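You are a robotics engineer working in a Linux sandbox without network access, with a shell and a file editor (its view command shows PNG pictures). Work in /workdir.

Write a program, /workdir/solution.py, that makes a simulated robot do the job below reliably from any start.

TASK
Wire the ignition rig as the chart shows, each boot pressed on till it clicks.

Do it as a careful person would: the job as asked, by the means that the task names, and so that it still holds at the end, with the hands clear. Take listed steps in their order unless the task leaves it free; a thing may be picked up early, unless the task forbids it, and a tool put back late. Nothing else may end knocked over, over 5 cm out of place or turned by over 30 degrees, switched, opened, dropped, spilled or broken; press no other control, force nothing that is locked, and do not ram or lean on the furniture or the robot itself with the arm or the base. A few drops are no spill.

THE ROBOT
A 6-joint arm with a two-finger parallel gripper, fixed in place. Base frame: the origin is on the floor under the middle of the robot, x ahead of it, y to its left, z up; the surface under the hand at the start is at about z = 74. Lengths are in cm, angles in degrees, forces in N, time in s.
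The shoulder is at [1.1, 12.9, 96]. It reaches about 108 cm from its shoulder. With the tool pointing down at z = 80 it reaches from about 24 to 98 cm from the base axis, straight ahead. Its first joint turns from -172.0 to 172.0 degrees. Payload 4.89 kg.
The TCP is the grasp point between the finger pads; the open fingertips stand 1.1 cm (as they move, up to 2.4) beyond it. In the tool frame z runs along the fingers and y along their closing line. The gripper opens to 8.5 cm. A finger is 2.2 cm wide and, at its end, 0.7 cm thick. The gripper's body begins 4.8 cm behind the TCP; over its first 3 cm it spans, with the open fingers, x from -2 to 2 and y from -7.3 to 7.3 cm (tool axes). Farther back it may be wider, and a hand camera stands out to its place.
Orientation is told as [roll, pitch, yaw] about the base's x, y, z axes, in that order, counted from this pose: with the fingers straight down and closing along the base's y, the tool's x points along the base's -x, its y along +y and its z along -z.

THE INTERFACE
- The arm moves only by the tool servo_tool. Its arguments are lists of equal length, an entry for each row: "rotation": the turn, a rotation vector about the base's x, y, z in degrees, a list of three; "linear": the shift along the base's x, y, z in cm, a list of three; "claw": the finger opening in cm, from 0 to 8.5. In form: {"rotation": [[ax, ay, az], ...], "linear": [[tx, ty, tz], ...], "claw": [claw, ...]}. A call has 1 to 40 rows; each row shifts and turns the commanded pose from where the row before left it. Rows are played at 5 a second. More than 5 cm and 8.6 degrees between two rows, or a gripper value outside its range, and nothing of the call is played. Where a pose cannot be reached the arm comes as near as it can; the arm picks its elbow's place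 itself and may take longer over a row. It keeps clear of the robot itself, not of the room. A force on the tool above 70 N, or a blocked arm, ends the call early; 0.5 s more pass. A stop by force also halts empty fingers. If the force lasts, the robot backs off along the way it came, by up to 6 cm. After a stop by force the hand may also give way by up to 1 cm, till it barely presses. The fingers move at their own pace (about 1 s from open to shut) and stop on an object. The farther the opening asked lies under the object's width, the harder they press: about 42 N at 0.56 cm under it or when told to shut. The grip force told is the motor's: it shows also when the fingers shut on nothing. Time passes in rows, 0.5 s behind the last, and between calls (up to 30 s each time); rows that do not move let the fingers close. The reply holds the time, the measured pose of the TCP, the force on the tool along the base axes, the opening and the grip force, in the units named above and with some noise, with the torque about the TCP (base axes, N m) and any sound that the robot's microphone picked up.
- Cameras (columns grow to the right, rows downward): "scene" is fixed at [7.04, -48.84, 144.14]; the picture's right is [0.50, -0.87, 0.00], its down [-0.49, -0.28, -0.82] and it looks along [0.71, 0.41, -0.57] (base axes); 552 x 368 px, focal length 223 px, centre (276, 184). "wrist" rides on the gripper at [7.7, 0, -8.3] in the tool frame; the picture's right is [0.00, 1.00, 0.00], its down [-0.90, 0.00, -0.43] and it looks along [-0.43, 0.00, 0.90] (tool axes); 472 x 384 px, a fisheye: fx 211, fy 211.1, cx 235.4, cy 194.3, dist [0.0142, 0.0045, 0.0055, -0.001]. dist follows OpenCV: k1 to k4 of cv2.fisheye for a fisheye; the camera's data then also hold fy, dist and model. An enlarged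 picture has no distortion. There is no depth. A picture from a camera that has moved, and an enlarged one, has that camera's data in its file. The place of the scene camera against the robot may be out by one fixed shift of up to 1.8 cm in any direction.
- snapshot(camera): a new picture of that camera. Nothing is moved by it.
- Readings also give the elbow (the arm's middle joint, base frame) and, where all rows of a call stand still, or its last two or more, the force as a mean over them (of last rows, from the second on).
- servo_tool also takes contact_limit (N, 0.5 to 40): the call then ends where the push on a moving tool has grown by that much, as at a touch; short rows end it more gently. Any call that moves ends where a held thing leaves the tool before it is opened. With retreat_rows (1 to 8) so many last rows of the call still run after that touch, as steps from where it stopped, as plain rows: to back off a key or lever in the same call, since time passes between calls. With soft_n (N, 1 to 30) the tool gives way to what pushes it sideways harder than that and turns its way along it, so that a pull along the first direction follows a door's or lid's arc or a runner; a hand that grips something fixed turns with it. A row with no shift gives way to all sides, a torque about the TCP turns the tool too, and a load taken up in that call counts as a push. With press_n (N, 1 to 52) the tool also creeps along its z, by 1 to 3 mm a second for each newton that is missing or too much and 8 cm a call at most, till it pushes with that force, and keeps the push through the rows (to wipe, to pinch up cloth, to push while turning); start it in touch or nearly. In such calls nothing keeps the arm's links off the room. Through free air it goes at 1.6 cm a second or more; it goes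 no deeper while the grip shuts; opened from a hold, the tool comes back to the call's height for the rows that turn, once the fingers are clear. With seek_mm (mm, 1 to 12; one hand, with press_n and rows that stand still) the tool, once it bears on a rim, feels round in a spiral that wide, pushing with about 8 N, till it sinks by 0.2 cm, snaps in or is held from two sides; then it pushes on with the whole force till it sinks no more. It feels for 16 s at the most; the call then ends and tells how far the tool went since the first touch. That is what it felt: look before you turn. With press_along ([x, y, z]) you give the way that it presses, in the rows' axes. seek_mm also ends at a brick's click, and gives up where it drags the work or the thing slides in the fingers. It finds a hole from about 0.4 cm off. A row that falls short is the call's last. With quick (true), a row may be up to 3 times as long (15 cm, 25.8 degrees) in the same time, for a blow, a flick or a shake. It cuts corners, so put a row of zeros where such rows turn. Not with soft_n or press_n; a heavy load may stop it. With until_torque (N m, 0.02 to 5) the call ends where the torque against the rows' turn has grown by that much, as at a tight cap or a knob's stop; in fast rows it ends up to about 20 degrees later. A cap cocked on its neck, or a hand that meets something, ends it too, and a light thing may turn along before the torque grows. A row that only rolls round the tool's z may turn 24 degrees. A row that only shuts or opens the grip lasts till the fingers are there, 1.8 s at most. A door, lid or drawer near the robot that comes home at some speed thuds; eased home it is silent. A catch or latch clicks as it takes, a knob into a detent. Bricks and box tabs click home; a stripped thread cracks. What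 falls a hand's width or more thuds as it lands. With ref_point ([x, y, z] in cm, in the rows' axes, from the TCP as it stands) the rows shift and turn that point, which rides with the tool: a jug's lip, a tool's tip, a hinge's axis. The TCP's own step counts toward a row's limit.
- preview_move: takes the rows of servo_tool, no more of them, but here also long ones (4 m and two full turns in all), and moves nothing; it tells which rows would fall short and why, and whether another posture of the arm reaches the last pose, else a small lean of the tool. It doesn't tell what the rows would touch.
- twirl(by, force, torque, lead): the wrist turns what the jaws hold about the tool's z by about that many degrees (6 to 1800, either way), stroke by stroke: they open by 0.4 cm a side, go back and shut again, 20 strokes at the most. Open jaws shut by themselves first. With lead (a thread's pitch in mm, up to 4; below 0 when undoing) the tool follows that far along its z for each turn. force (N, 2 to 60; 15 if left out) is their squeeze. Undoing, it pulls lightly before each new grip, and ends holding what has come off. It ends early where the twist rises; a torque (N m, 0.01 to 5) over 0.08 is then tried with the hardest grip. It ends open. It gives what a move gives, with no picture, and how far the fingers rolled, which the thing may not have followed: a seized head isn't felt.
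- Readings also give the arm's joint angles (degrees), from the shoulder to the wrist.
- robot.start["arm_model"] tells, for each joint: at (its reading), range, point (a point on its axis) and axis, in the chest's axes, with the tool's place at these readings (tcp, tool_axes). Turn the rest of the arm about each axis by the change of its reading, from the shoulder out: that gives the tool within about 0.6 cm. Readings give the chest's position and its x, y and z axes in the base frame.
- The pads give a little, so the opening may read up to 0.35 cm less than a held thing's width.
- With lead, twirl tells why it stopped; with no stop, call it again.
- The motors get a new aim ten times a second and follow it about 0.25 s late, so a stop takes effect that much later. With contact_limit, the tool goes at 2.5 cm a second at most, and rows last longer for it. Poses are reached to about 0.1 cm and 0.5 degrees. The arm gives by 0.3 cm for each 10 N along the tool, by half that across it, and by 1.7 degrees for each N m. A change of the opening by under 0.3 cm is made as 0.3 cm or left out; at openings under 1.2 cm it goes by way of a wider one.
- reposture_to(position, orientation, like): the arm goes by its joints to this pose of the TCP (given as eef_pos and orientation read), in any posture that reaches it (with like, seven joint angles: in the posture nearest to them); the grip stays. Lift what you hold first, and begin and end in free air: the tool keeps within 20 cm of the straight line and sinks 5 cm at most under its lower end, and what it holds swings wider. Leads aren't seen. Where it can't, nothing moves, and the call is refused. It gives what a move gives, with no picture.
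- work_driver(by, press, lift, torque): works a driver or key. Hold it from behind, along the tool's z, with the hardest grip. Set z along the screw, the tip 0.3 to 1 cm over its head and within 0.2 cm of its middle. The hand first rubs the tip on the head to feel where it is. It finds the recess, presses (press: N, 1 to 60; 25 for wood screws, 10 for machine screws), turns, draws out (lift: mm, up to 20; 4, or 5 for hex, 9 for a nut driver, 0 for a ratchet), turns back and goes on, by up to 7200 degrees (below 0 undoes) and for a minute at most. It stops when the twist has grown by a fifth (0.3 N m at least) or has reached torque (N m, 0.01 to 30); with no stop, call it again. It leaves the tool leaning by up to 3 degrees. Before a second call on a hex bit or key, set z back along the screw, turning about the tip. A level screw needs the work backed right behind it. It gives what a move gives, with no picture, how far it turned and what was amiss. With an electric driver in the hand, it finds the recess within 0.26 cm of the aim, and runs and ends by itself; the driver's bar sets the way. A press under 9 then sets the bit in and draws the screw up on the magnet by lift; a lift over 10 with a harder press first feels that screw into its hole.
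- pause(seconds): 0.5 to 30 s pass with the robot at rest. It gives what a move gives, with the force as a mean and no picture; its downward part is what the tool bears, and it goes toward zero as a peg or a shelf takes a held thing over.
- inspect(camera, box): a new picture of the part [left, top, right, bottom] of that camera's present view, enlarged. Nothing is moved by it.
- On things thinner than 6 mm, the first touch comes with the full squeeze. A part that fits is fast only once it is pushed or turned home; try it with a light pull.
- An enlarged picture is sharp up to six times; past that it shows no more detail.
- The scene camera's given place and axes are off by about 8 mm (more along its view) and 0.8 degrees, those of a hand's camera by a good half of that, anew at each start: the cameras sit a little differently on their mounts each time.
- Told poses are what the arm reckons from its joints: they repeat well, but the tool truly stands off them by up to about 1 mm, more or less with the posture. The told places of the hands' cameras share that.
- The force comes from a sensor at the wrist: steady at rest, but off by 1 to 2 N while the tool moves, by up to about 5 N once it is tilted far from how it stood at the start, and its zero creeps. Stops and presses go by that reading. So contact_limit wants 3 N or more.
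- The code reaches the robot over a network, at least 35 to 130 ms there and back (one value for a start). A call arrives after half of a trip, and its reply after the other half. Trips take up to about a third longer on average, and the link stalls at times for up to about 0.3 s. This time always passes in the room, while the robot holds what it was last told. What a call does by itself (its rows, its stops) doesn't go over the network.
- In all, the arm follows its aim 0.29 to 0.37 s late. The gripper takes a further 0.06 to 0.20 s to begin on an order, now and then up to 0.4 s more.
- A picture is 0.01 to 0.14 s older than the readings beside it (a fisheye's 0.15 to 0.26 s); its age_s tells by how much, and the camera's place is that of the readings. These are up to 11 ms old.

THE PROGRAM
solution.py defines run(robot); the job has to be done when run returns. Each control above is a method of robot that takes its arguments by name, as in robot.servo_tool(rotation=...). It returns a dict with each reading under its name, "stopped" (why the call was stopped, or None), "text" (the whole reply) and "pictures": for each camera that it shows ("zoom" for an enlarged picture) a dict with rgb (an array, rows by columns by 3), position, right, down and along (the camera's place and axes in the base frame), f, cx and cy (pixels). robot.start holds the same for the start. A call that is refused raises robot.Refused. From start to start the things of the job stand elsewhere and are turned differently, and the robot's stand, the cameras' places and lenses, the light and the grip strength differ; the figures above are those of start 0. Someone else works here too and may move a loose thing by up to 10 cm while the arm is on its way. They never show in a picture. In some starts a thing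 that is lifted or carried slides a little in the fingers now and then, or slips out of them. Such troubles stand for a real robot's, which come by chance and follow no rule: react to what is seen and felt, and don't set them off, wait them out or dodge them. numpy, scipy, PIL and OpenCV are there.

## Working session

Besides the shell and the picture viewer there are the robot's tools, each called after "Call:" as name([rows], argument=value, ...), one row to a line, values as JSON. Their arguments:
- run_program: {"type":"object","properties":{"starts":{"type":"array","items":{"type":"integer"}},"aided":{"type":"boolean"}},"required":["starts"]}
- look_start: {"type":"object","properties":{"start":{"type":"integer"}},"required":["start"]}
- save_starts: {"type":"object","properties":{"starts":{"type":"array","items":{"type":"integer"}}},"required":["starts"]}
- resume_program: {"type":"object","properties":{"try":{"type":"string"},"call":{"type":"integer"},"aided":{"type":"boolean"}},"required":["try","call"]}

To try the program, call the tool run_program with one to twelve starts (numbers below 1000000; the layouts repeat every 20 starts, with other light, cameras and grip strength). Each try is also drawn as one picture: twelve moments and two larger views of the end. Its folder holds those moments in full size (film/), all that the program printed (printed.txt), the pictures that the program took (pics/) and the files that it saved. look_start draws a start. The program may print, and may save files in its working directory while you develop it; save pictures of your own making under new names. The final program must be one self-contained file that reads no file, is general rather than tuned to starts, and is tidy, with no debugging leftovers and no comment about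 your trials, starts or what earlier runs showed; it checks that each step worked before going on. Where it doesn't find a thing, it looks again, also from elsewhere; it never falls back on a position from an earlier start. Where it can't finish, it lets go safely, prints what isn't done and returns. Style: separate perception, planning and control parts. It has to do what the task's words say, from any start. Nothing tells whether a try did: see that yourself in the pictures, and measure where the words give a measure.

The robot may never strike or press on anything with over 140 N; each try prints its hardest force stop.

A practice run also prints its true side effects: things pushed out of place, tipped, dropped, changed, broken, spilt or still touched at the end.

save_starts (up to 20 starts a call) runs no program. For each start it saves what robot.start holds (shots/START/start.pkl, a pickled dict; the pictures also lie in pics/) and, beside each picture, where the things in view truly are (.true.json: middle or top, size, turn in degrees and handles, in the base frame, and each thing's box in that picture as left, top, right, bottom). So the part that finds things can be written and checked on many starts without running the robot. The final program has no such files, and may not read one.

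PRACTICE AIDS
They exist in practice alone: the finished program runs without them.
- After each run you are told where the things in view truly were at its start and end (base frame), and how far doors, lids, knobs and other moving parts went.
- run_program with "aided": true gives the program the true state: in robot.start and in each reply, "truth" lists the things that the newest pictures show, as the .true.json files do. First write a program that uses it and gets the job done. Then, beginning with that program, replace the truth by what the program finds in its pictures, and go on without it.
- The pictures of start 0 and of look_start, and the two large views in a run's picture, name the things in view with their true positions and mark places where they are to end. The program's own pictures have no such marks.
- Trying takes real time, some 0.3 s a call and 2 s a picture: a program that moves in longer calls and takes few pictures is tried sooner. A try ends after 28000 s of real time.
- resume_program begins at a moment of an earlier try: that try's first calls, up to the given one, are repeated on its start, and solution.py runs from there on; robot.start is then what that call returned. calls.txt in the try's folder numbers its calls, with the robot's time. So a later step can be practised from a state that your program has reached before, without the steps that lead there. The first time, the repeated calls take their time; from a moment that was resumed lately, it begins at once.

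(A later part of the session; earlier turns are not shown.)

```bash
cd /workdir && cat src/c_planning.py
```

```text
# =============================================================================
# Planning
# =============================================================================

TRAVEL_HEIGHT = 29.5
CARRY_HEIGHT = 33.0
NEAREST_TABLE_X = 32.0
PAD_HALF_WIDTH = 1.1
WRAP_LIMIT = 130.0


class Arm:
    """Kinematics of the six-joint arm, elbow up, from the robot's own description."""

    def __init__(self, start):
        model = start["arm_model"]
        chest = Pose(np.array(start["chest position"]), np.array(start["chest axes"]).T)
        points, axes = chest.to_world(model["point"]), unit(model["axis"]) @ chest.axes.T
        side = axes[1]
        self.base = points[0]
        self.upper = np.linalg.norm(np.cross(points[3] - points[1], side))
        self.fore = np.linalg.norm(np.cross(points[4] - points[3], side))
        self.offset = (points[5] - self.base) @ side
        self.link = abs((points[6] - points[5]) @ axes[5])
        self.hand = (chest.to_world(model["tcp"]) - points[5]) @ axes[6]
        self.limits = np.delete(model["range"], 2, axis=0) + [[3, -3], [3, -3], [12, -6], [5, -5], [5, -5], [5, -5]]
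        self.limits[4] = [15, 165]

    def solve(self, poses):
        """Joint angles (NaN where out of reach), and spheres around the links."""
        at, axes = np.array([pose.at for pose in poses]), np.array([pose.axes for pose in poses])
        tool_x, tool_z = axes[..., 0], axes[..., 2]
        wrist = at - self.hand * tool_z
        x, y, _ = (wrist - self.base).T
        with np.errstate(invalid="ignore"):
            pan = np.arctan2(y, x) - np.arcsin(self.offset / np.hypot(x, y))
            out = np.column_stack([np.cos(pan), np.sin(pan), 0 * pan])
            side = np.cross(UP, out)
            link = unit(np.cross(tool_z, side))
            knuckle = wrist - self.link * link
            reach, rise = np.sum((knuckle - self.base) * out, axis=1), knuckle[:, 2] - self.base[2]
            bend = np.arccos((reach ** 2 + rise ** 2 - self.upper ** 2 - self.fore ** 2) / (2 * self.upper * self.fore))
            lean = np.arctan2(reach, rise) - np.arctan2(self.fore * np.sin(bend), self.upper + self.fore * np.cos(bend))
            pitch = lean + bend + np.arctan2(link[:, 2], np.sum(link * out, axis=1))
            swing = np.arccos(np.sum(tool_z * side, axis=1))
            roll = np.arctan2(np.sum(tool_x * np.cross(link, tool_z), axis=1), -np.sum(tool_x * link, axis=1))
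        joints = np.degrees(np.column_stack([pan, lean, bend, pitch, swing, roll]))
        joints[~np.all((joints > self.limits[:, 0]) & (joints < self.limits[:, 1]), axis=1)] = np.nan
        elbow = self.base + self.upper * (out * np.sin(lean)[:, None] + UP * np.cos(lean)[:, None])
        forearm = knuckle - self.offset * side
        centres = [wrist - 1.5 * tool_z, wrist + 4 * tool_z, (wrist + knuckle) / 2, knuckle - 1.5 * link,
                   (knuckle + forearm) / 2, forearm, 0.8 * forearm + 0.2 * elbow, 0.6 * forearm + 0.4 * elbow]
        return joints, np.concatenate([np.stack(centres, axis=1), np.full((len(at), len(centres), 1), 6.0)], axis=2)

    def reaches(self, pose):
        return np.isfinite(self.solve([pose])[0]).all()


def fingertip_reach(opening):
    """How far the fingertips stand beyond the TCP."""
    return np.sqrt(5.715 ** 2 - (opening / 2 - 0.49) ** 2) - 3.29


def hand_spheres(opening):
    """Spheres (x, y, z, radius) in the tool frame that fill the gripper and its camera."""
    half, tip = opening / 2, fingertip_reach(opening)
    finger = [(x, half + 0.38, tip - back, 0.38) for x in (-0.72, 0, 0.72) for back in (0.38, 1.1, 1.8, 2.6, 3.4)]
    finger += [(x, half + y, tip, 0.0) for x in (-PAD_HALF_WIDTH, PAD_HALF_WIDTH) for y in (0, 0.75)]
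    finger += [(0, half + 0.75, tip - 1.5, 0.6), (0, half + 0.9, tip - 2.6, 0.8)]
    finger += [(x, y, z, 1.0) for x in (-0.5, 0.5) for y, z in (
        (half + 1.0, tip - 4.0), (half + 2.4, tip - 5.0), (half / 2 + 4.2, tip - 7.0), (5.7, -7.0), (4.5, -8.0))]
    finger += [(x, y, z, 0.8) for x in (-1.2, 1.2) for y, z in ((half + 0.8, tip - 5.6), (half / 2 + 1.1, -5.2))]
    finger += [(0, 2.2, -8.0, 2.3)]
    body = [(0, 0, -11.6, 4.0), (0, 0, -14.5, 4.1), (0, 0, -17.5, 4.4)]
    camera = [(8.2, 0, -9.9, 2.5), (6.0, 0, -11.5, 0.9), (4.6, 0, -12.2, 0.9)]
    box = [(-4.8, y, z, 0.6) for y in (-1.6, -0.55, 0.55, 1.6) for z in (-9.1, -10.5, -11.9)]
    return np.vstack([finger, np.array(finger) * [1, -1, 1, 1], body, camera, box])


def boot_spheres(boot):
    shape = boot.shape
    along = np.linspace(shape.shoulder, shape.length - 0.6 * shape.radius, 4)
    return np.column_stack([boot.tip + along[:, None] * boot.axis, np.full(4, shape.radius)])


@dataclass(frozen=True, eq=False)
class Scene:
    """What the hand has to keep clear of.  Cables give way, all else is hard."""
    arm: Arm
    rig: Rig
    boots: tuple = ()
    cables: np.ndarray = None

    def without(self, boot):
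        """The scene less this boot and the first of its cable."""
        own = segment_distance(self.cables, boot.mouth, boot.tip - 3.5 * boot.axis) < 0.9
        return replace(self, boots=tuple(b for b in self.boots if b is not boot), cables=self.cables[~own])

    def room(self, spheres):
        """Gap between each sphere and the hard things."""
        centres = spheres[..., :3]
        gaps = [centres[..., 2] - self.rig.table + 0.15, self.rig.distance(centres)]
        return np.min(gaps + [boot.distance(centres) for boot in self.boots], axis=0) - spheres[..., 3]

    def rate(self, poses, opening, load=None):
        """For each tool pose: the least gap (-inf if out of reach), and how far cables are pushed."""
        joints, links = self.arm.solve(poses)
        fine = np.isfinite(joints).all(axis=1)
        gaps, pushes = np.full(len(poses), -np.inf), np.zeros(len(poses))
        local = hand_spheres(opening) if load is None else np.vstack([hand_spheres(opening), boot_spheres(load)])
        for n in np.flatnonzero(fine):
            spheres = np.vstack([np.column_stack([poses[n].to_world(local[:, :3]), local[:, 3]]), links[n]])
            gaps[n] = self.room(spheres).min()
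            near = self.cables[np.linalg.norm(self.cables - poses[n].backed(6).at, axis=1) < 16]
            if len(near):
                apart = np.linalg.norm(near[:, None] - spheres[:, :3], axis=-1) - spheres[:, 3]
                pushes[n] = np.clip(CABLE_RADIUS + 0.8 - apart.min(axis=1), 0, 2).sum() * 0.15
        return gaps, pushes


def heading_of(axes):
    """The heading of a tool, taken from its closing line."""
    return wrapped(bearing_of(axes[:, 1]) - 90)


def between(start, goal, long_way=False, step=2.5):
    """Poses on a straight line to the goal, turning about the upright one way or the other."""
    first, last = heading_of(start.axes), heading_of(goal.axes)
    sweep = wrapped(last - first)
    if long_way:
        sweep -= np.copysign(360, sweep)
    lean = turn(-UP * first) @ start.axes
    change = turn_of(turn(-UP * last) @ goal.axes @ lean.T)
    count = int(max(np.linalg.norm(goal.at - start.at) / step, np.hypot(sweep, np.linalg.norm(change)) / 7.5)) + 1
    return [Pose(start.at + share * (goal.at - start.at), turn(UP * (first + share * sweep)) @ turn(share * change) @ lean)
            for share in np.arange(1, count + 1) / count]


def raised(arm, pose, height):
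    """The pose lifted to a height, and drawn in or pushed out as far as the arm needs."""
    lifted = pose.shifted(UP * max(0.0, height - pose.at[2]))
    inward = unit((arm.base - pose.at) * [1, 1, 0])
    options = (lifted.shifted(inward * shift) for shift in (0, 3, 6, -3, 10, -6, 15, 20))
    return next((option for option in options if arm.reaches(option)), lifted)


def routes(scene, start, goal, height, opening, load=None):
    """Clear ways up to a height above the table, across and down, each with its push on cables."""
    up, over = (raised(scene.arm, pose, scene.rig.table + height) for pose in (start, goal))
    inward = unit((scene.arm.base - (up.at + over.at) / 2) * [1, 1, 0])
    floor = min(0.25, scene.rate([start, goal], opening, load)[0].clip(-0.5).min() - 0.1)
    for detour in (0, 8, -8, 16):
        for long_way in (False, True):
            level = between(up, over, long_way)
            level = [pose.shifted(inward * detour * np.sin(np.pi * (n + 1) / len(level))) for n, pose in enumerate(level)]
            poses = between(start, up) + level + between(over, goal)
            joints = scene.arm.solve(poses)[0]
            if np.isfinite(joints).all() and np.abs(np.diff(joints, axis=0)).max() < 40:
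                gaps, pushes = scene.rate(poses, opening, load)
                if gaps.min() > floor:
                    yield poses, pushes.sum()


def look_pose(point, heading, slant, distance, ahead=12.0):
    """Tool pose whose camera sees a point from `slant` off the vertical, clear of the fingers."""
    axes = tool_axes(heading, slant - ahead)
    sight = np.sin(np.radians(slant)) * bearing(heading) - np.cos(np.radians(slant)) * UP
    return Pose(point - distance * sight - axes @ CAMERA_IN_TOOL, axes)


def in_sight(scene, eye, points):
    """The share of the points that nothing hard hides from an eye."""
    lines = points[:, None] + unit(eye - points)[:, None] * np.arange(1.5, 22, 0.5)[:, None]
    return np.mean(scene.room(np.insert(lines, 3, 0.1, axis=-1)).min(axis=1) > 0)


def look_poses(scene, point, slant, distance, headings, count, rise=0.0):
    """Up to `count` free poses that see a point from well apart; early headings are preferred."""
    probes = point + np.array([[0, 0, 0], [0, 0, 1.5], [0.9, 0, 0], [-0.9, 0, 0], [0, 0.9, 0], [0, -0.9, 0]])
    options = []
    for rank, heading in enumerate(headings):
        heading += scene.rig.yaw
        pose = look_pose(point + UP * rise, heading, slant, distance)
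        shortfall = scene.rig.table + TRAVEL_HEIGHT - pose.at[2]
        pose = look_pose(point + UP * rise, heading, slant, distance + max(0.0, shortfall) / np.cos(np.radians(slant)))
        if scene.rate([pose], 3.0)[0][0] > 1.5:
            options.append((1 - in_sight(scene, pose.to_world(CAMERA_IN_TOOL), probes) + 0.02 * rank, heading, pose))
    chosen = []
    for _, heading, pose in sorted(options, key=lambda option: option[0]):
        if len(chosen) < count and all(abs(wrapped(heading - other)) >= 35 for other, _ in chosen):
            chosen.append((heading, pose))
    return [pose for _, pose in sorted(chosen, key=lambda option: option[0])]


@dataclass(frozen=True, eq=False)
class Grip:
    """A way to take hold of something: the tool's pose and the opening to come in with."""
    pose: Pose
    opening: float
    cost: float


def grip_pose(boot, facing, slant, depth, proud):
    """Tool pose that holds a boot at `slant` to the fingers, with the camera on the side `facing`.

    The boot's axis passes `depth` inside the pads' trailing corner, and its
    mouth stands `proud` beyond their leading corner.
    """
    sine, cosine = np.sin(np.radians(slant)), np.cos(np.radians(slant))
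    tool_x, tool_z = sine * boot.axis + cosine * facing, cosine * boot.axis - sine * facing
    corner = boot.mouth - (2 * PAD_HALF_WIDTH * sine + proud) * boot.axis - depth * facing
    at = corner + PAD_HALF_WIDTH * tool_x - fingertip_reach(2 * boot.shape.radius) * tool_z
    return Pose(at, np.column_stack([tool_x, np.cross(tool_z, tool_x), tool_z]))


def rank_grips(scene, boot, poses, costs):
    """Those of the poses that can be got into and that see the boot, as grips, the best first."""
    scene = scene.without(boot)
    width = 2 * boot.shape.radius
    grips = []
    for spare in (1.5, 0.8):
        rated = [scene.rate([pose.backed(back) for pose in poses], opening)
                 for back, opening in ((0, width), (0, width + spare), (2, width + spare), (5, width + spare))]
        gaps, pushes = np.min([r[0] for r in rated], axis=0), np.sum([r[1] for r in rated], axis=0)
        total = costs + pushes + 0.5 * (1.5 - spare) + np.clip(0.6 - gaps, 0, 1)
        grips += [Grip(poses[n], width + spare, total[n]) for n in np.flatnonzero(gaps > 0.2)
                  if sees(scene, poses[n], boot)]
    return sorted(grips, key=lambda grip: grip.cost)


def sees(scene, tool, boot):
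    """Whether the hand's camera has a free view of a boot at the fingers."""
    eye = tool.to_world(CAMERA_IN_TOOL)
    points = boot.tip + np.linspace(0, boot.shape.length, 3)[:, None] * boot.axis
    lines = eye + (points - eye)[:, None] * np.linspace(0, 0.8, 12)[:, None]
    return scene.room(np.insert(lines, 3, 0.4, axis=-1)).min() > 0


def pressing_grips(scene, boot, anchor=None):
    """Grips on a boot from which it can be pressed on.  `anchor` is the lead's other end, if that is fast."""
    proud = 0.4 if boot.shape is SHORT else 0.8
    _, top = across(boot.axis)
    top = top if top[2] >= 0 else -top
    if abs(boot.axis[2]) > 0.6:
        choices = product(range(0, 360, 15), (30, 37, 44, 50), ((0.95, proud, 0), (0.85, proud + 0.4, 0.8)))
    else:
        choices = product((0, -15, 15), (26, 31, 36, 42), ((0.72, proud, 0), (0.55, proud, 0.7)))
    poses, costs = [], []
    for roll, slant, (depth, proud, cost) in choices:
        pose = grip_pose(boot, turn(boot.axis * roll) @ top, slant, depth, proud)
        side = 0 if anchor is None else abs(cable_side(pose, boot.tip, anchor))
        if side < WRAP_LIMIT - 10:
            poses.append(pose)
            costs.append(cost + 0.03 * (slant - 25) + 0.02 * max(0, side - 90) + 2 * abs(pose.axes[2, 1]))
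    return rank_grips(scene, boot, poses, costs) if poses else []


def lifting_grips(scene, boot):
    """Grips from above on a boot, good only for laying its lead down elsewhere."""
    poses, costs = [], []
    leans = [(0, 0)] + list(product(range(0, 360, 45), (18, 36)))
    for (heading, tilt), way, (short, cost) in product(leans, (1, -1), ((0, 0), (0.25, 0.7))):
        tool_z = tool_axes(heading, tilt)[:, 2]
        if abs(tool_z @ boot.axis) < 0.9:
            tool_y = way * unit(np.cross(tool_z, boot.axis))
            at = boot.middle + 0.4 * boot.axis - (fingertip_reach(2 * boot.shape.radius) - 0.6 + short) * tool_z
            poses.append(Pose(at, np.column_stack([np.cross(tool_y, tool_z), tool_y, tool_z])))
            costs.append(cost + 0.02 * tilt + 2 * abs(tool_y[2]) + (way < 0))
    return rank_grips(scene, boot, poses, costs)


def approach(scene, start, grips, failed):
    """The best of the grips with a way to it, avoiding those that have failed; None if there is none."""
    def cost(grip):
        return grip.cost + 3 * sum(np.linalg.norm(grip.pose.backed(10).at - pose.backed(10).at) < 2.5 for pose in failed)

    ways = []
    for grip in sorted(grips, key=cost):
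        if len(ways) >= 10:
            break
        for poses, push in islice(routes(scene, start, grip.pose.backed(5), TRAVEL_HEIGHT, grip.opening), 1):
            ways.append((cost(grip) + 0.3 * push, grip, poses))
    return min(ways, key=lambda way: way[0])[1:] if ways else None


def plan_laying(scene, start, held, taken):
    """The way to lay a lead down on bare table, turned so that it is easy to pick up for pressing.

    `taken` are the points of the table on which other leads lie.
    """
    rig, boot = scene.rig, held.to_world(start)
    level = aligning(boot.axis, unit(boot.axis * [1, 1, 0])) @ start.axes
    others = cKDTree(np.vstack([taken[:, :2], [[-999, 0]]]))
    options = []
    for x, y, heading in product(range(-24, 13, 6), range(-39, 46, 6), range(-120, 121, 30)):
        lying = replace(held, tip=rig.frame.to_world([x, y, held.shape.radius]), axis=bearing(heading))
        area = Pose(lying.tip, turn(UP * heading)).to_world(grid(np.arange(-14.0, 7, 4), np.arange(-6.0, 7, 4), 0))
        gap = min(others.query(area[..., :2])[0].min() - 3, rig.distance(area).min())
        if gap > 2 and area[..., 0].min() > NEAREST_TABLE_X:
            axes = turn(UP * (heading - bearing_of(boot.axis))) @ level
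            goal = Pose(lying.tip + 0.4 * UP - axes @ held.tip, axes)
            crosses = rig.distance(np.linspace(boot.tip, lying.tip, 20) * [1, 1, 0] + UP * (rig.table + 5)).min() < 1
            options.append((0.05 * np.linalg.norm(goal.at - start.at) + 0.4 * max(0, 8 - gap) + 2 * crosses, goal, lying))
    for _, goal, lying in sorted(options, key=lambda option: option[0]):
        later = [grip_pose(replace(lying, axis=turn(UP * swing) @ lying.axis), UP, 31, 0.5, 0.8).backed(back)
                 for swing in (-25, 0, 25) for back in (1, 8)]
        if scene.rate(later, 3.0)[0].min() > 0.3:
            for poses, _ in routes(scene, start, goal, TRAVEL_HEIGHT, 2 * held.shape.radius):
                return poses
    raise Setback("there is no room to lay a lead down")


def well_held(held):
    """Whether enough of a boot's tube lies between the pads, and its mouth stands clear of them."""
    shape, reach = held.shape, fingertip_reach(2 * held.shape.radius)
    tube = held.tip + np.linspace(shape.shoulder, shape.length, 40)[:, None] * held.axis
    gripped = np.mean((np.abs(tube[:, 0]) < PAD_HALF_WIDTH) & (tube[:, 2] < reach)) * (shape.length - shape.shoulder)
    proud = (held.mouth - [PAD_HALF_WIDTH, 0, reach]) @ held.axis
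    return gripped > 0.7 and proud > 0 and 15 < slant_of(held) < 62


def cable_side(pose, point, anchor):
    """Where a lead's fast end lies as seen from the hand at `point`: 0 ahead, 180 behind the camera."""
    return wrapped(bearing_of(anchor - point) - heading_of(pose.axes))


def seat_pose(held, terminal, heading):
    """Tool pose at which the boot in the hand sits home on a terminal."""
    level = tool_axes(heading, 0)
    axes = aligning(level @ held.axis, -UP) @ level
    return Pose(terminal.seat - axes @ held.mouth, axes)


def seat_options(scene, held, terminal):
    """Clear poses for pressing the held boot onto a terminal, each with a cost."""
    poses = [seat_pose(held, terminal, scene.rig.yaw + heading) for heading in range(-180, 180, 10)]
    width = 2 * held.shape.radius
    rated = [scene.rate([pose.shifted(UP * lift).backed(back) for pose in poses], opening)
             for lift, back, opening in ((0, 0, width + 0.9), (terminal.depth + 1, 0, width), (0, 4, width + 0.9))]
    gaps, pushes = np.min([r[0] for r in rated], axis=0), np.sum([r[1] for r in rated], axis=0)
    hovers = [pose.shifted(UP * (terminal.depth + 2)) for pose in poses]
    return [(poses[n], pushes[n] + 2 * np.clip(0.7 - gaps[n], 0, 1)) for n in np.flatnonzero(gaps > 0.15)
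            if sees(scene, hovers[n], held.to_world(hovers[n]))]


def hanging_partner(held, side):
    """Where a lead's other boot hangs beside the upright boot in the hand, in the tool's frame."""
    return replace(held, shape=SHORT, tip=held.tip + 3.0 * held.axis + [0, np.copysign(3.9, side), 0])


def plan_first_end(scene, start, held, side, terminal, other):
    """The way to above a terminal, such that the free end hangs clear and toward its own terminal."""
    options = []
    for pose, cost in seat_options(scene, held, terminal):
        partner = hanging_partner(held, side).to_world(pose)
        astray = wrapped(bearing_of(partner.tip - terminal.top) - bearing_of(other.top - terminal.top))
        crowding = sum(max(0.0, 5.0 - np.linalg.norm((post.top - partner.tip)[:2]))
                       for post in scene.rig.terminals.values() if post is not terminal)
        options.append((cost + (astray / 50) ** 2 + crowding, pose))
    for _, pose in sorted(options, key=lambda option: option[0]):
        hover = pose.shifted(UP * (terminal.depth + 2))
        for poses, _ in routes(scene, start, hover, CARRY_HEIGHT, 2 * held.shape.radius, held):
            return poses
    raise Setback(f"the {terminal.name} cannot be got at")


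def plan_second_end(scene, start, held, anchor, terminal):
    """The way to above a terminal with a lead's free end, such that it does not wind round the hand."""
    bow = arch(anchor, terminal.seated_boot(held.colour).tip)[:-12]
    natural = cable_side(start, start.to_world(held.tip), anchor)
    options = []
    for pose, cost in seat_options(replace(scene, cables=np.concatenate([scene.cables, bow])), held, terminal):
        side = cable_side(pose, terminal.top, anchor)
        if abs(side) < WRAP_LIMIT - 10:
            options.append((cost + ((side - natural) / 90) ** 2 + 0.02 * max(0, abs(side) - 80), pose))
    ways = []
    for cost, pose in sorted(options, key=lambda option: option[0])[:8]:
        hover = pose.shifted(UP * (terminal.depth + 2))
        for height in (14, 18, 21, 24):
            for poses, push in islice(routes(scene, start, hover, height, 2 * held.shape.radius, held), 3):
                if all(abs(cable_side(step, step.to_world(held.tip), anchor)) < WRAP_LIMIT for step in poses):
                    ways.append((cost + 0.3 * push + 0.05 * height + 0.03 * len(poses), poses))
    if not ways:
        raise Setback(f"the {terminal.name} cannot be got at")
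    return min(ways, key=lambda way: way[0])[1]


def arch(a, b):
    """Points on the bow that a lead makes between two upright boots' tips."""
    share = np.linspace(0, 1, 90)[:, None]
    for lift in np.arange(20.0, 4.0, -0.5):
        points = ((1 - share) ** 3 * a + 3 * (1 - share) ** 2 * share * (a + lift * UP)
                  + 3 * (1 - share) * share ** 2 * (b + lift * UP) + share ** 3 * b)
        if np.linalg.norm(np.diff(points, axis=0), axis=1).sum() < CABLE_LENGTH:
            break
    return points


def calibration_poses(rig):
    """Poses that see the cap and the coil from all round, and from both sides of the lens's axis."""
    middle = rig.frame.to_world([0, 6.5, 9])
    poses = []
    for heading, slant, distance, ahead, aside in ((0, 15, 29, 12, 13), (100, 30, 28, 25, 10), (0, 10, 42, 12, 0),
                                                   (0, 15, 29, 12, -13), (-100, 30, 28, 25, 10), (0, 45, 38, 12, 0)):
        pose = look_pose(middle, rig.yaw + heading, slant, distance, ahead)
        poses.append(pose.shifted(aside * pose.axes[:, 1]))
    return middle, poses
```

```bash
cd /workdir && cat src/e_job.py && cat dev_log.py
```

```text
class Job:
    """The steps of the job, and what is known to be done."""

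    def __init__(self, robot):
        self.hand, self.arm = Hand(robot), Arm(robot.start)
        self.rig = None
        self.leads = []
        self.seated = {}
        self.patches = []
        self.lead_place = None
        self.free_end = None
        self.trail = []
        self.failed = []

    # ---- Getting about ------------------------------------------------------

    def scene(self, boots=(), cables=()):
        """The rig with what is fitted to it, and these further boots and cables."""
        bows = [arch(self.seated[a].tip, self.seated[b].tip) for _, a, b in self.leads
                if a in self.seated and b in self.seated]
        return Scene(self.arm, self.rig, (*self.seated.values(), *boots),
                     np.concatenate([np.zeros((0, 3)), *bows, *cables]))

    def way_to(self, goal, load=None):
        for poses, _ in routes(self.scene(), self.hand.pose, goal, TRAVEL_HEIGHT, self.hand.opening, load):
            return poses
        raise Setback("there is no clear way for the hand")

    def travel(self, goal):
        self.hand.follow(self.way_to(goal))

    # ---- Looking ------------------------------------------------------------

    def find_rig(self):
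        hand = self.hand
        height = TABLE_GUESS + 40
        for x, y in ((62, -8), (62, -28), (62, 12), (45, -8), (75, -8)):
            hand.move(hand.pose.shifted(UP * (height - hand.pose.at[2])), step=4)
            hand.move(Pose(np.array([x, y, height]), TOOL_DOWN), step=4)
            self.rig = sight_rig(hand.overview())
            if self.rig is None:
                continue
            middle, poses = calibration_poses(self.rig)
            pictures = []
            for pose in filter(self.arm.reaches, poses):
                self.travel(pose)
                pictures.append(hand.close_up(middle, 12.5).picture)
            found = calibrate(pictures, self.rig)
            if found:
                self.rig, hand.mount = found
                return
        raise Setback("the rig was not found")

    def read_chart(self):
        """Fill in the leads as (colour, first terminal, second terminal), the rear towers' first."""
        middle = self.rig.chart.to_world([0, 16, 0])
        for heading, slant, distance in ((0, 55, 40), (15, 45, 36), (-15, 60, 46)):
            self.travel(look_pose(middle, self.rig.yaw + heading, slant, distance, ahead=25))
            towers = read_chart(self.hand.close_up(middle, 17), self.rig)
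            if towers:
                leads = [("red", plug, tower) for plug, tower in towers.items()] + [("blue", "coil", "centre tower")]
                self.leads = sorted(leads, key=lambda lead: -Rig.TOWERS[lead[2]][0])
                return
        raise Setback("the chart could not be read")

    def survey(self, point, radius, slant, headings, top, rise=0.0):
        """The loose boots and the cables up to height `top` round a point, seen from several sides."""
        views = []
        for pose in look_poses(self.scene(), point, slant, 28, headings, 3, rise):
            self.travel(pose)
            views.append(self.hand.close_up(point + UP * rise, radius))
        if len(views) < 3:
            raise Setback("a place cannot be seen from enough sides")
        boots = [boot for boot in find_boots(views, point, radius + 2, self.rig)
                 if all(seated.distance(boot.middle) > 0 for seated in self.seated.values())]
        return boots, [cable_cloud(views, colour, self.rig.table - 0.3, self.rig.table + top) for colour in ("red", "blue")]

    def overlook(self, stations):
        """(colour, points) for the patches of cable on the table, as seen from above these stations."""
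        places = self.rig.frame.to_world([(x, y, 0) for x, y in stations])
        patches = []
        for n, place in enumerate(places):
            self.travel(raised(self.arm, Pose(place, tool_axes(self.rig.yaw, 5)), self.rig.table + 38))
            patches += [(colour, patch) for colour, patch in lead_patches(self.hand.overview(), self.rig)
                        if np.diff(np.sort(np.linalg.norm(places - patch.mean(axis=0), axis=1))[:2])[0] < 6
                        or np.linalg.norm(places - patch.mean(axis=0), axis=1).argmin() == n]
        return patches

    def lead_places(self, colour):
        """(middle, radius) of the places where a loose lead may lie, the likeliest and plainest first."""
        if self.lead_place is not None:
            yield self.lead_place, 15
        for stations in (((-3, 35), (-3, -28)), ((16, 42), (16, -35), (-20, 3))):
            self.patches = self.overlook(stations)
            for patch in plainest_first(self.patches, colour):
                middle = (patch.min(axis=0) + patch.max(axis=0)) / 2
                yield middle, np.linalg.norm(patch - middle, axis=1).max() + 5
        for y in (10, -4):
            yield self.rig.frame.to_world([5, y, 5]), 16

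    def find_lead(self, colour):
        """The boots and the cables round a loose lead of this colour."""
        for middle, radius in self.lead_places(colour):
            over_rig = self.rig.distance(middle) < 4
            boots, cables = self.survey(middle, radius, 30, (0, 90, -90, 45, -45, 135, -135), 25 if over_rig else 7)
            if any(boot.colour == colour for boot in boots):
                self.lead_place = middle
                return boots, cables
        raise Setback(f"no loose {colour} lead was found")

    # ---- Handling -----------------------------------------------------------

    def check_grip(self, shape):
        if abs(self.hand.opening - 2 * shape.radius) > 0.3:
            raise Setback("the boot is not in the fingers")

    def held_now(self, expected):
        """The boot as it sits in the fingers now, if it can be pressed on like that."""
        hand = self.hand
        view = hand.close_up(hand.pose.to_world(expected.middle), 3.2)
        self.check_grip(expected.shape)
        held = boot_in_hand(view, hand.pose, expected)
        if held.support < 0.42 or not well_held(held):
            raise Setback("the boot sits badly in the fingers")
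        return held

    def take(self, boot, grip, poses):
        """Go to a boot, see that it is still there and grip it; gives it in the tool's frame."""
        hand = self.hand
        hand.set_opening(grip.opening)
        hand.follow(poses)
        seen = fit_boot([hand.close_up(boot.middle, 4)], boot, leash=lambda fit: 0.3 * (fit.middle - boot.middle))
        self.failed.append(grip.pose)
        if seen.support < 0.4 or np.linalg.norm(seen.middle - boot.middle) > 0.3:
            raise Setback("the boot has moved")
        hand.move(grip.pose, step=1.2, guard=15)
        hand.settle(grip.pose)
        hand.set_opening(0)
        self.trail = [hand.pose]
        self.check_grip(boot.shape)
        return centred(boot.to_local(hand.pose))

    def carry(self, poses, guard=None):
        """Follow poses with a boot in the hand, keeping them as the way back."""
        self.trail += poses
        self.hand.follow(poses, guard)

    def let_go(self):
        hand = self.hand
        hand.set_opening(max(hand.opening, 1.6) + 0.9)
        self.trail = []
        hand.move(hand.pose.backed(7), step=1.2)

    def recover(self):
        """After a setback: take what is held back to where it was, let go and draw back."""
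        hand = self.hand
        hand.rest()
        if self.trail and hand.opening > 1.0:
            here = np.argmin([np.linalg.norm(pose.backed(10).at - hand.pose.backed(10).at) for pose in self.trail])
            with suppress(Setback):
                hand.move(self.trail[here], step=1.2, guard=15)
                hand.follow([pose.shifted(UP * 0.4) for pose in self.trail[here::-1]], guard=15)
        elif self.trail:
            self.lead_place = hand.pose.at * [1, 1, 0] + UP * self.rig.table
        if self.trail or hand.pose.at[2] < self.rig.table + 15:
            with suppress(Setback):
                self.let_go()

    def press_on(self, held, terminal):
        """From above a terminal: press the boot on, let go and draw back."""
        hand = self.hand
        heading = heading_of(hand.pose.axes)
        for force, rocking in ((32, 8), (40, -8), (46, 10)):
            held = self.held_now(held)
            seat = seat_pose(held, terminal, heading)
            hand.move(seat.shifted(UP * (terminal.depth + 0.5)), step=1.0, guard=15)
            hand.settle(seat.shifted(UP * (terminal.depth + 0.5)))
            if hand.press(held, terminal, force, rocking):
                self.seated[terminal.name] = terminal.seated_boot(held.colour)
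                self.failed = []
                return self.let_go()
            hand.move(hand.pose.shifted(UP * (terminal.depth + 2)), step=1.0)
        raise Setback(f"the boot did not click onto the {terminal.name}")

    def lay_elsewhere(self, scene, boots):
        """Lift the lead of one of these boots from above, and lay it where it is easy to get at."""
        hand = self.hand
        ways = [(boot, *way) for boot in boots
                for way in [approach(scene, hand.pose, lifting_grips(scene, boot), self.failed)] if way]
        if not ways:
            raise Setback("a lead cannot be got at")
        held = self.take(*min(ways, key=lambda way: way[1].cost))
        taken = np.concatenate([np.zeros((0, 3))] + [patch for _, patch in self.patches])
        poses = plan_laying(self.scene(), hand.pose, held, taken)
        self.carry(poses[:-3])
        self.carry(between(poses[-4], poses[-1], step=1.0), guard=12)
        self.check_grip(held.shape)
        boot = held.to_world(hand.pose)
        self.lead_place = boot.tip - 4 * boot.axis
        self.let_go()

    def fit_first_end(self, colour, terminal, other):
        """Find a loose lead, and press one of its boots on; gives where its other boot then hangs."""
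        hand = self.hand
        for _ in range(3):
            boots, cables = self.find_lead(colour)
            scene, own = self.scene(boots, cables), [boot for boot in boots if boot.colour == colour]
            ways = [(boot, *way) for boot in own if boot.shape is terminal.shape
                    for way in [approach(scene, hand.pose, pressing_grips(scene, boot), self.failed)] if way]
            if ways:
                break
            self.lay_elsewhere(scene, own)
        else:
            raise Setback(f"a {colour} lead cannot be got at")
        boot, grip, poses = min(ways, key=lambda way: way[1].cost)
        held = self.held_now(self.take(boot, grip, poses))
        partner = min((other for other in own if other is not boot), default=boot,
                      key=lambda other: np.linalg.norm(other.tip - boot.tip)).to_local(hand.pose)
        upright = Pose(hand.pose.at, seat_pose(held, terminal, heading_of(hand.pose.axes)).axes)
        self.carry(self.way_to(raised(self.arm, upright, self.rig.table + CARRY_HEIGHT), held))
        self.carry(plan_first_end(self.scene(), hand.pose, held, partner.tip[1], terminal, other))
        self.free_end = hanging_partner(held, partner.tip[1]).to_world(hand.pose).middle - UP * (terminal.depth + 2)
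        self.press_on(held, terminal)
        self.lead_place = None

    def find_free_end(self, colour, first, terminal):
        """The free boot of the lead that is fast on `first`, with the boots and the cables round it."""
        halfway = (first.top + terminal.top) / 2 - UP * 3
        for point, radius, slant, headings in (
                (self.free_end, 12, 55, (0, 50, -50, 90, -90, 25, -25, 125, -125)),
                (self.free_end, 12, 40, (115, -115, 70, -70, 150, -150, 20, -20)),
                (halfway, 18, 40, (0, 80, -80, 40, -40, 120, -120))):
            boots, cables = self.survey(point, radius, slant, headings, 27, 8)
            wanted = [boot for boot in boots if boot.colour == colour and boot.shape is terminal.shape]
            if wanted:
                return min(wanted, key=lambda boot: np.linalg.norm(boot.middle - self.free_end)), boots, cables
        raise Setback(f"the free end of the lead on the {first.name} was not found")

    def fit_second_end(self, colour, first, terminal):
        hand = self.hand
        boot, boots, cables = self.find_free_end(colour, first, terminal)
        scene, anchor = self.scene(boots, cables), self.seated[first.name].tip
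        way = approach(scene, hand.pose, pressing_grips(scene, boot, anchor), self.failed)
        if not way:
            raise Setback(f"the free end of the lead on the {first.name} cannot be got at")
        held = self.held_now(self.take(boot, *way))
        self.carry(plan_second_end(self.scene(), hand.pose, held, anchor, terminal), guard=10)
        self.press_on(held, terminal)

    def fit_lead(self, colour, first, second):
        for _ in range(6):
            try:
                if first.name not in self.seated:
                    self.fit_first_end(colour, first, second)
                return self.fit_second_end(colour, first, second)
            except Setback as setback:
                print(f"Trying again: {setback}.")
                self.recover()

    def work(self):
        self.find_rig()
        self.read_chart()
        for colour, first, second in self.leads:
            self.fit_lead(colour, self.rig.terminals[first], self.rig.terminals[second])
        self.travel(raised(self.arm, self.hand.pose, self.rig.table + TRAVEL_HEIGHT))


def run(robot):
    Job(robot).work()


# ---- dev logging ----
import pickle, time, traceback
_log = open('log.txt', 'w'); _n = [0]; _H = [None]; _T = [None]
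def L(*a):
    with np.printoptions(precision=2, suppress=True, linewidth=200):
        print(f'[{_n[0]}]', *a, file=_log, flush=True)
def B(b): 
    with np.printoptions(precision=2, suppress=True): return f'<{b.colour} {b.shape.name} mid {b.middle} ax {b.axis} s {b.support:.2f}>'
def show(x):
    if isinstance(x, Boot): return B(x)
    if isinstance(x, Terminal): return x.name
    if isinstance(x, Pose): 
        return f'P({np.round(x.at,1)} h{heading_of(x.axes):.0f} z{np.round(x.axes[:,2],2)})'
    if isinstance(x, np.ndarray): return f'arr{x.shape}' if x.size > 6 else str(np.round(x, 2))
    if isinstance(x, (list, tuple)): return '[' + ', '.join(map(show, x[:12])) + ']'
    if isinstance(x, (str, int, float, bool)) or x is None: return str(round(x, 2) if isinstance(x, float) else x)
    return type(x).__name__
def wrap(owner, name, dump=False, skip=1):
    f = getattr(owner, name) if isinstance(owner, type) else owner[name]
    def g(*a, **k):
        t = time.process_time()
        if isinstance(owner, type): L('>', name, *map(show, a[skip:]))
        try: r = f(*a, **k)
        except Setback as e:
            L('!', name, e); raise
        if r is not None: L('<', name, show(r), f'{time.process_time()-t:.1f}s')
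        if dump:
            strip = lambda x: ('view', x.picture, _H[0].mount) if isinstance(x, View) else [strip(y) for y in x] if isinstance(x, list) else x
            pickle.dump(_plain([strip(x) for x in a] + [r]), open(f'{name}_{_n[0]:04d}.pkl', 'wb'))
            if _T[0]: pickle.dump(_T[0], open(f'truth_{_n[0]:04d}.pkl', 'wb'))
        return r
    if isinstance(owner, type): setattr(owner, name, g)
    else: owner[name] = g
def _plain(x):
    if isinstance(x, Boot): return ('boot', x.shape.name, x.colour, x.tip, x.axis, x.support)
    if isinstance(x, Pose): return ('pose', x.at, x.axes)
    if isinstance(x, Rig): return ('rig', x.frame.at, x.yaw)
    if isinstance(x, list): return [_plain(y) for y in x]
    return x
class Spy:
    def __init__(self, robot): self._r = robot; self.start = robot.start; self.Refused = robot.Refused
    def __getattr__(self, name):
        f = getattr(self._r, name)
        def g(**k):
            r = f(**k); _n[0] += 1
            if 'truth' in r and name in ('inspect', 'snapshot'): _T[0] = r['truth']
            if r.get('stopped') or r.get('heard'): L('   reply', name, str(r.get('stopped'))[:110], r.get('heard'), r.get('force'))
            return r
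        return g
for _name in [n for n in vars(Job) if not n.startswith('_') and n not in ('scene', 'travel', 'work', 'way_to', 'carry', 'check_grip', 'let_go', 'held_now', 'find_lead', 'find_free_end') and callable(getattr(Job, n)) and not __import__('inspect').isgeneratorfunction(getattr(Job, n))]: wrap(Job, _name)
wrap(Hand, 'press')
_p1, _p2 = plan_first_end, plan_second_end
def plan_first_end(*a):
    r = _p1(*a); L('plan1', round(a[3], 1), show(a[1]), show(r[-1])); return r
def plan_second_end(*a):
    r = _p2(*a); L('plan2', show(a[1]), show(r[-1]), 'top', round(max(p.at[2] for p in r) - 74, 1), 'side', [round(cable_side(p, p.to_world(a[2].tip), a[3])) for p in r[::3]]); return r
wrap(globals(), 'find_boots', True); wrap(globals(), 'boot_in_hand', True)
_rows = Hand.rows
def rows(self, shifts, turns=None, **o):
    r = _rows(self, shifts, turns, **o)
    if 'press_n' in o: L('     pressed', self.pose.at, 'F', self.force, 'op', self.opening)
    return r
Hand.rows = rows
_ap = approach
def approach(scene, start, grips, failed):
    r = _ap(scene, start, grips, failed); L('   approach', len(grips), r and (show(r[0].pose), round(r[0].cost, 2), r[0].opening)); return r
_init = Hand.__init__
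def init(self, robot): _init(self, robot); _H[0] = self
Hand.__init__ = init
_cal = calibrate
def calibrate(p, r):
    x = _cal(p, r); L('calibrate', len(p), x and (x[0].frame.at, round(x[0].yaw, 2), x[1])); return x
_run = run
def run(robot):
    try: _run(Spy(robot))
    except Exception:
        L(traceback.format_exc()[-700:]); print(traceback.format_exc()[-150:])
    print('calls', _n[0], 'cpu', round(time.process_time()))
```

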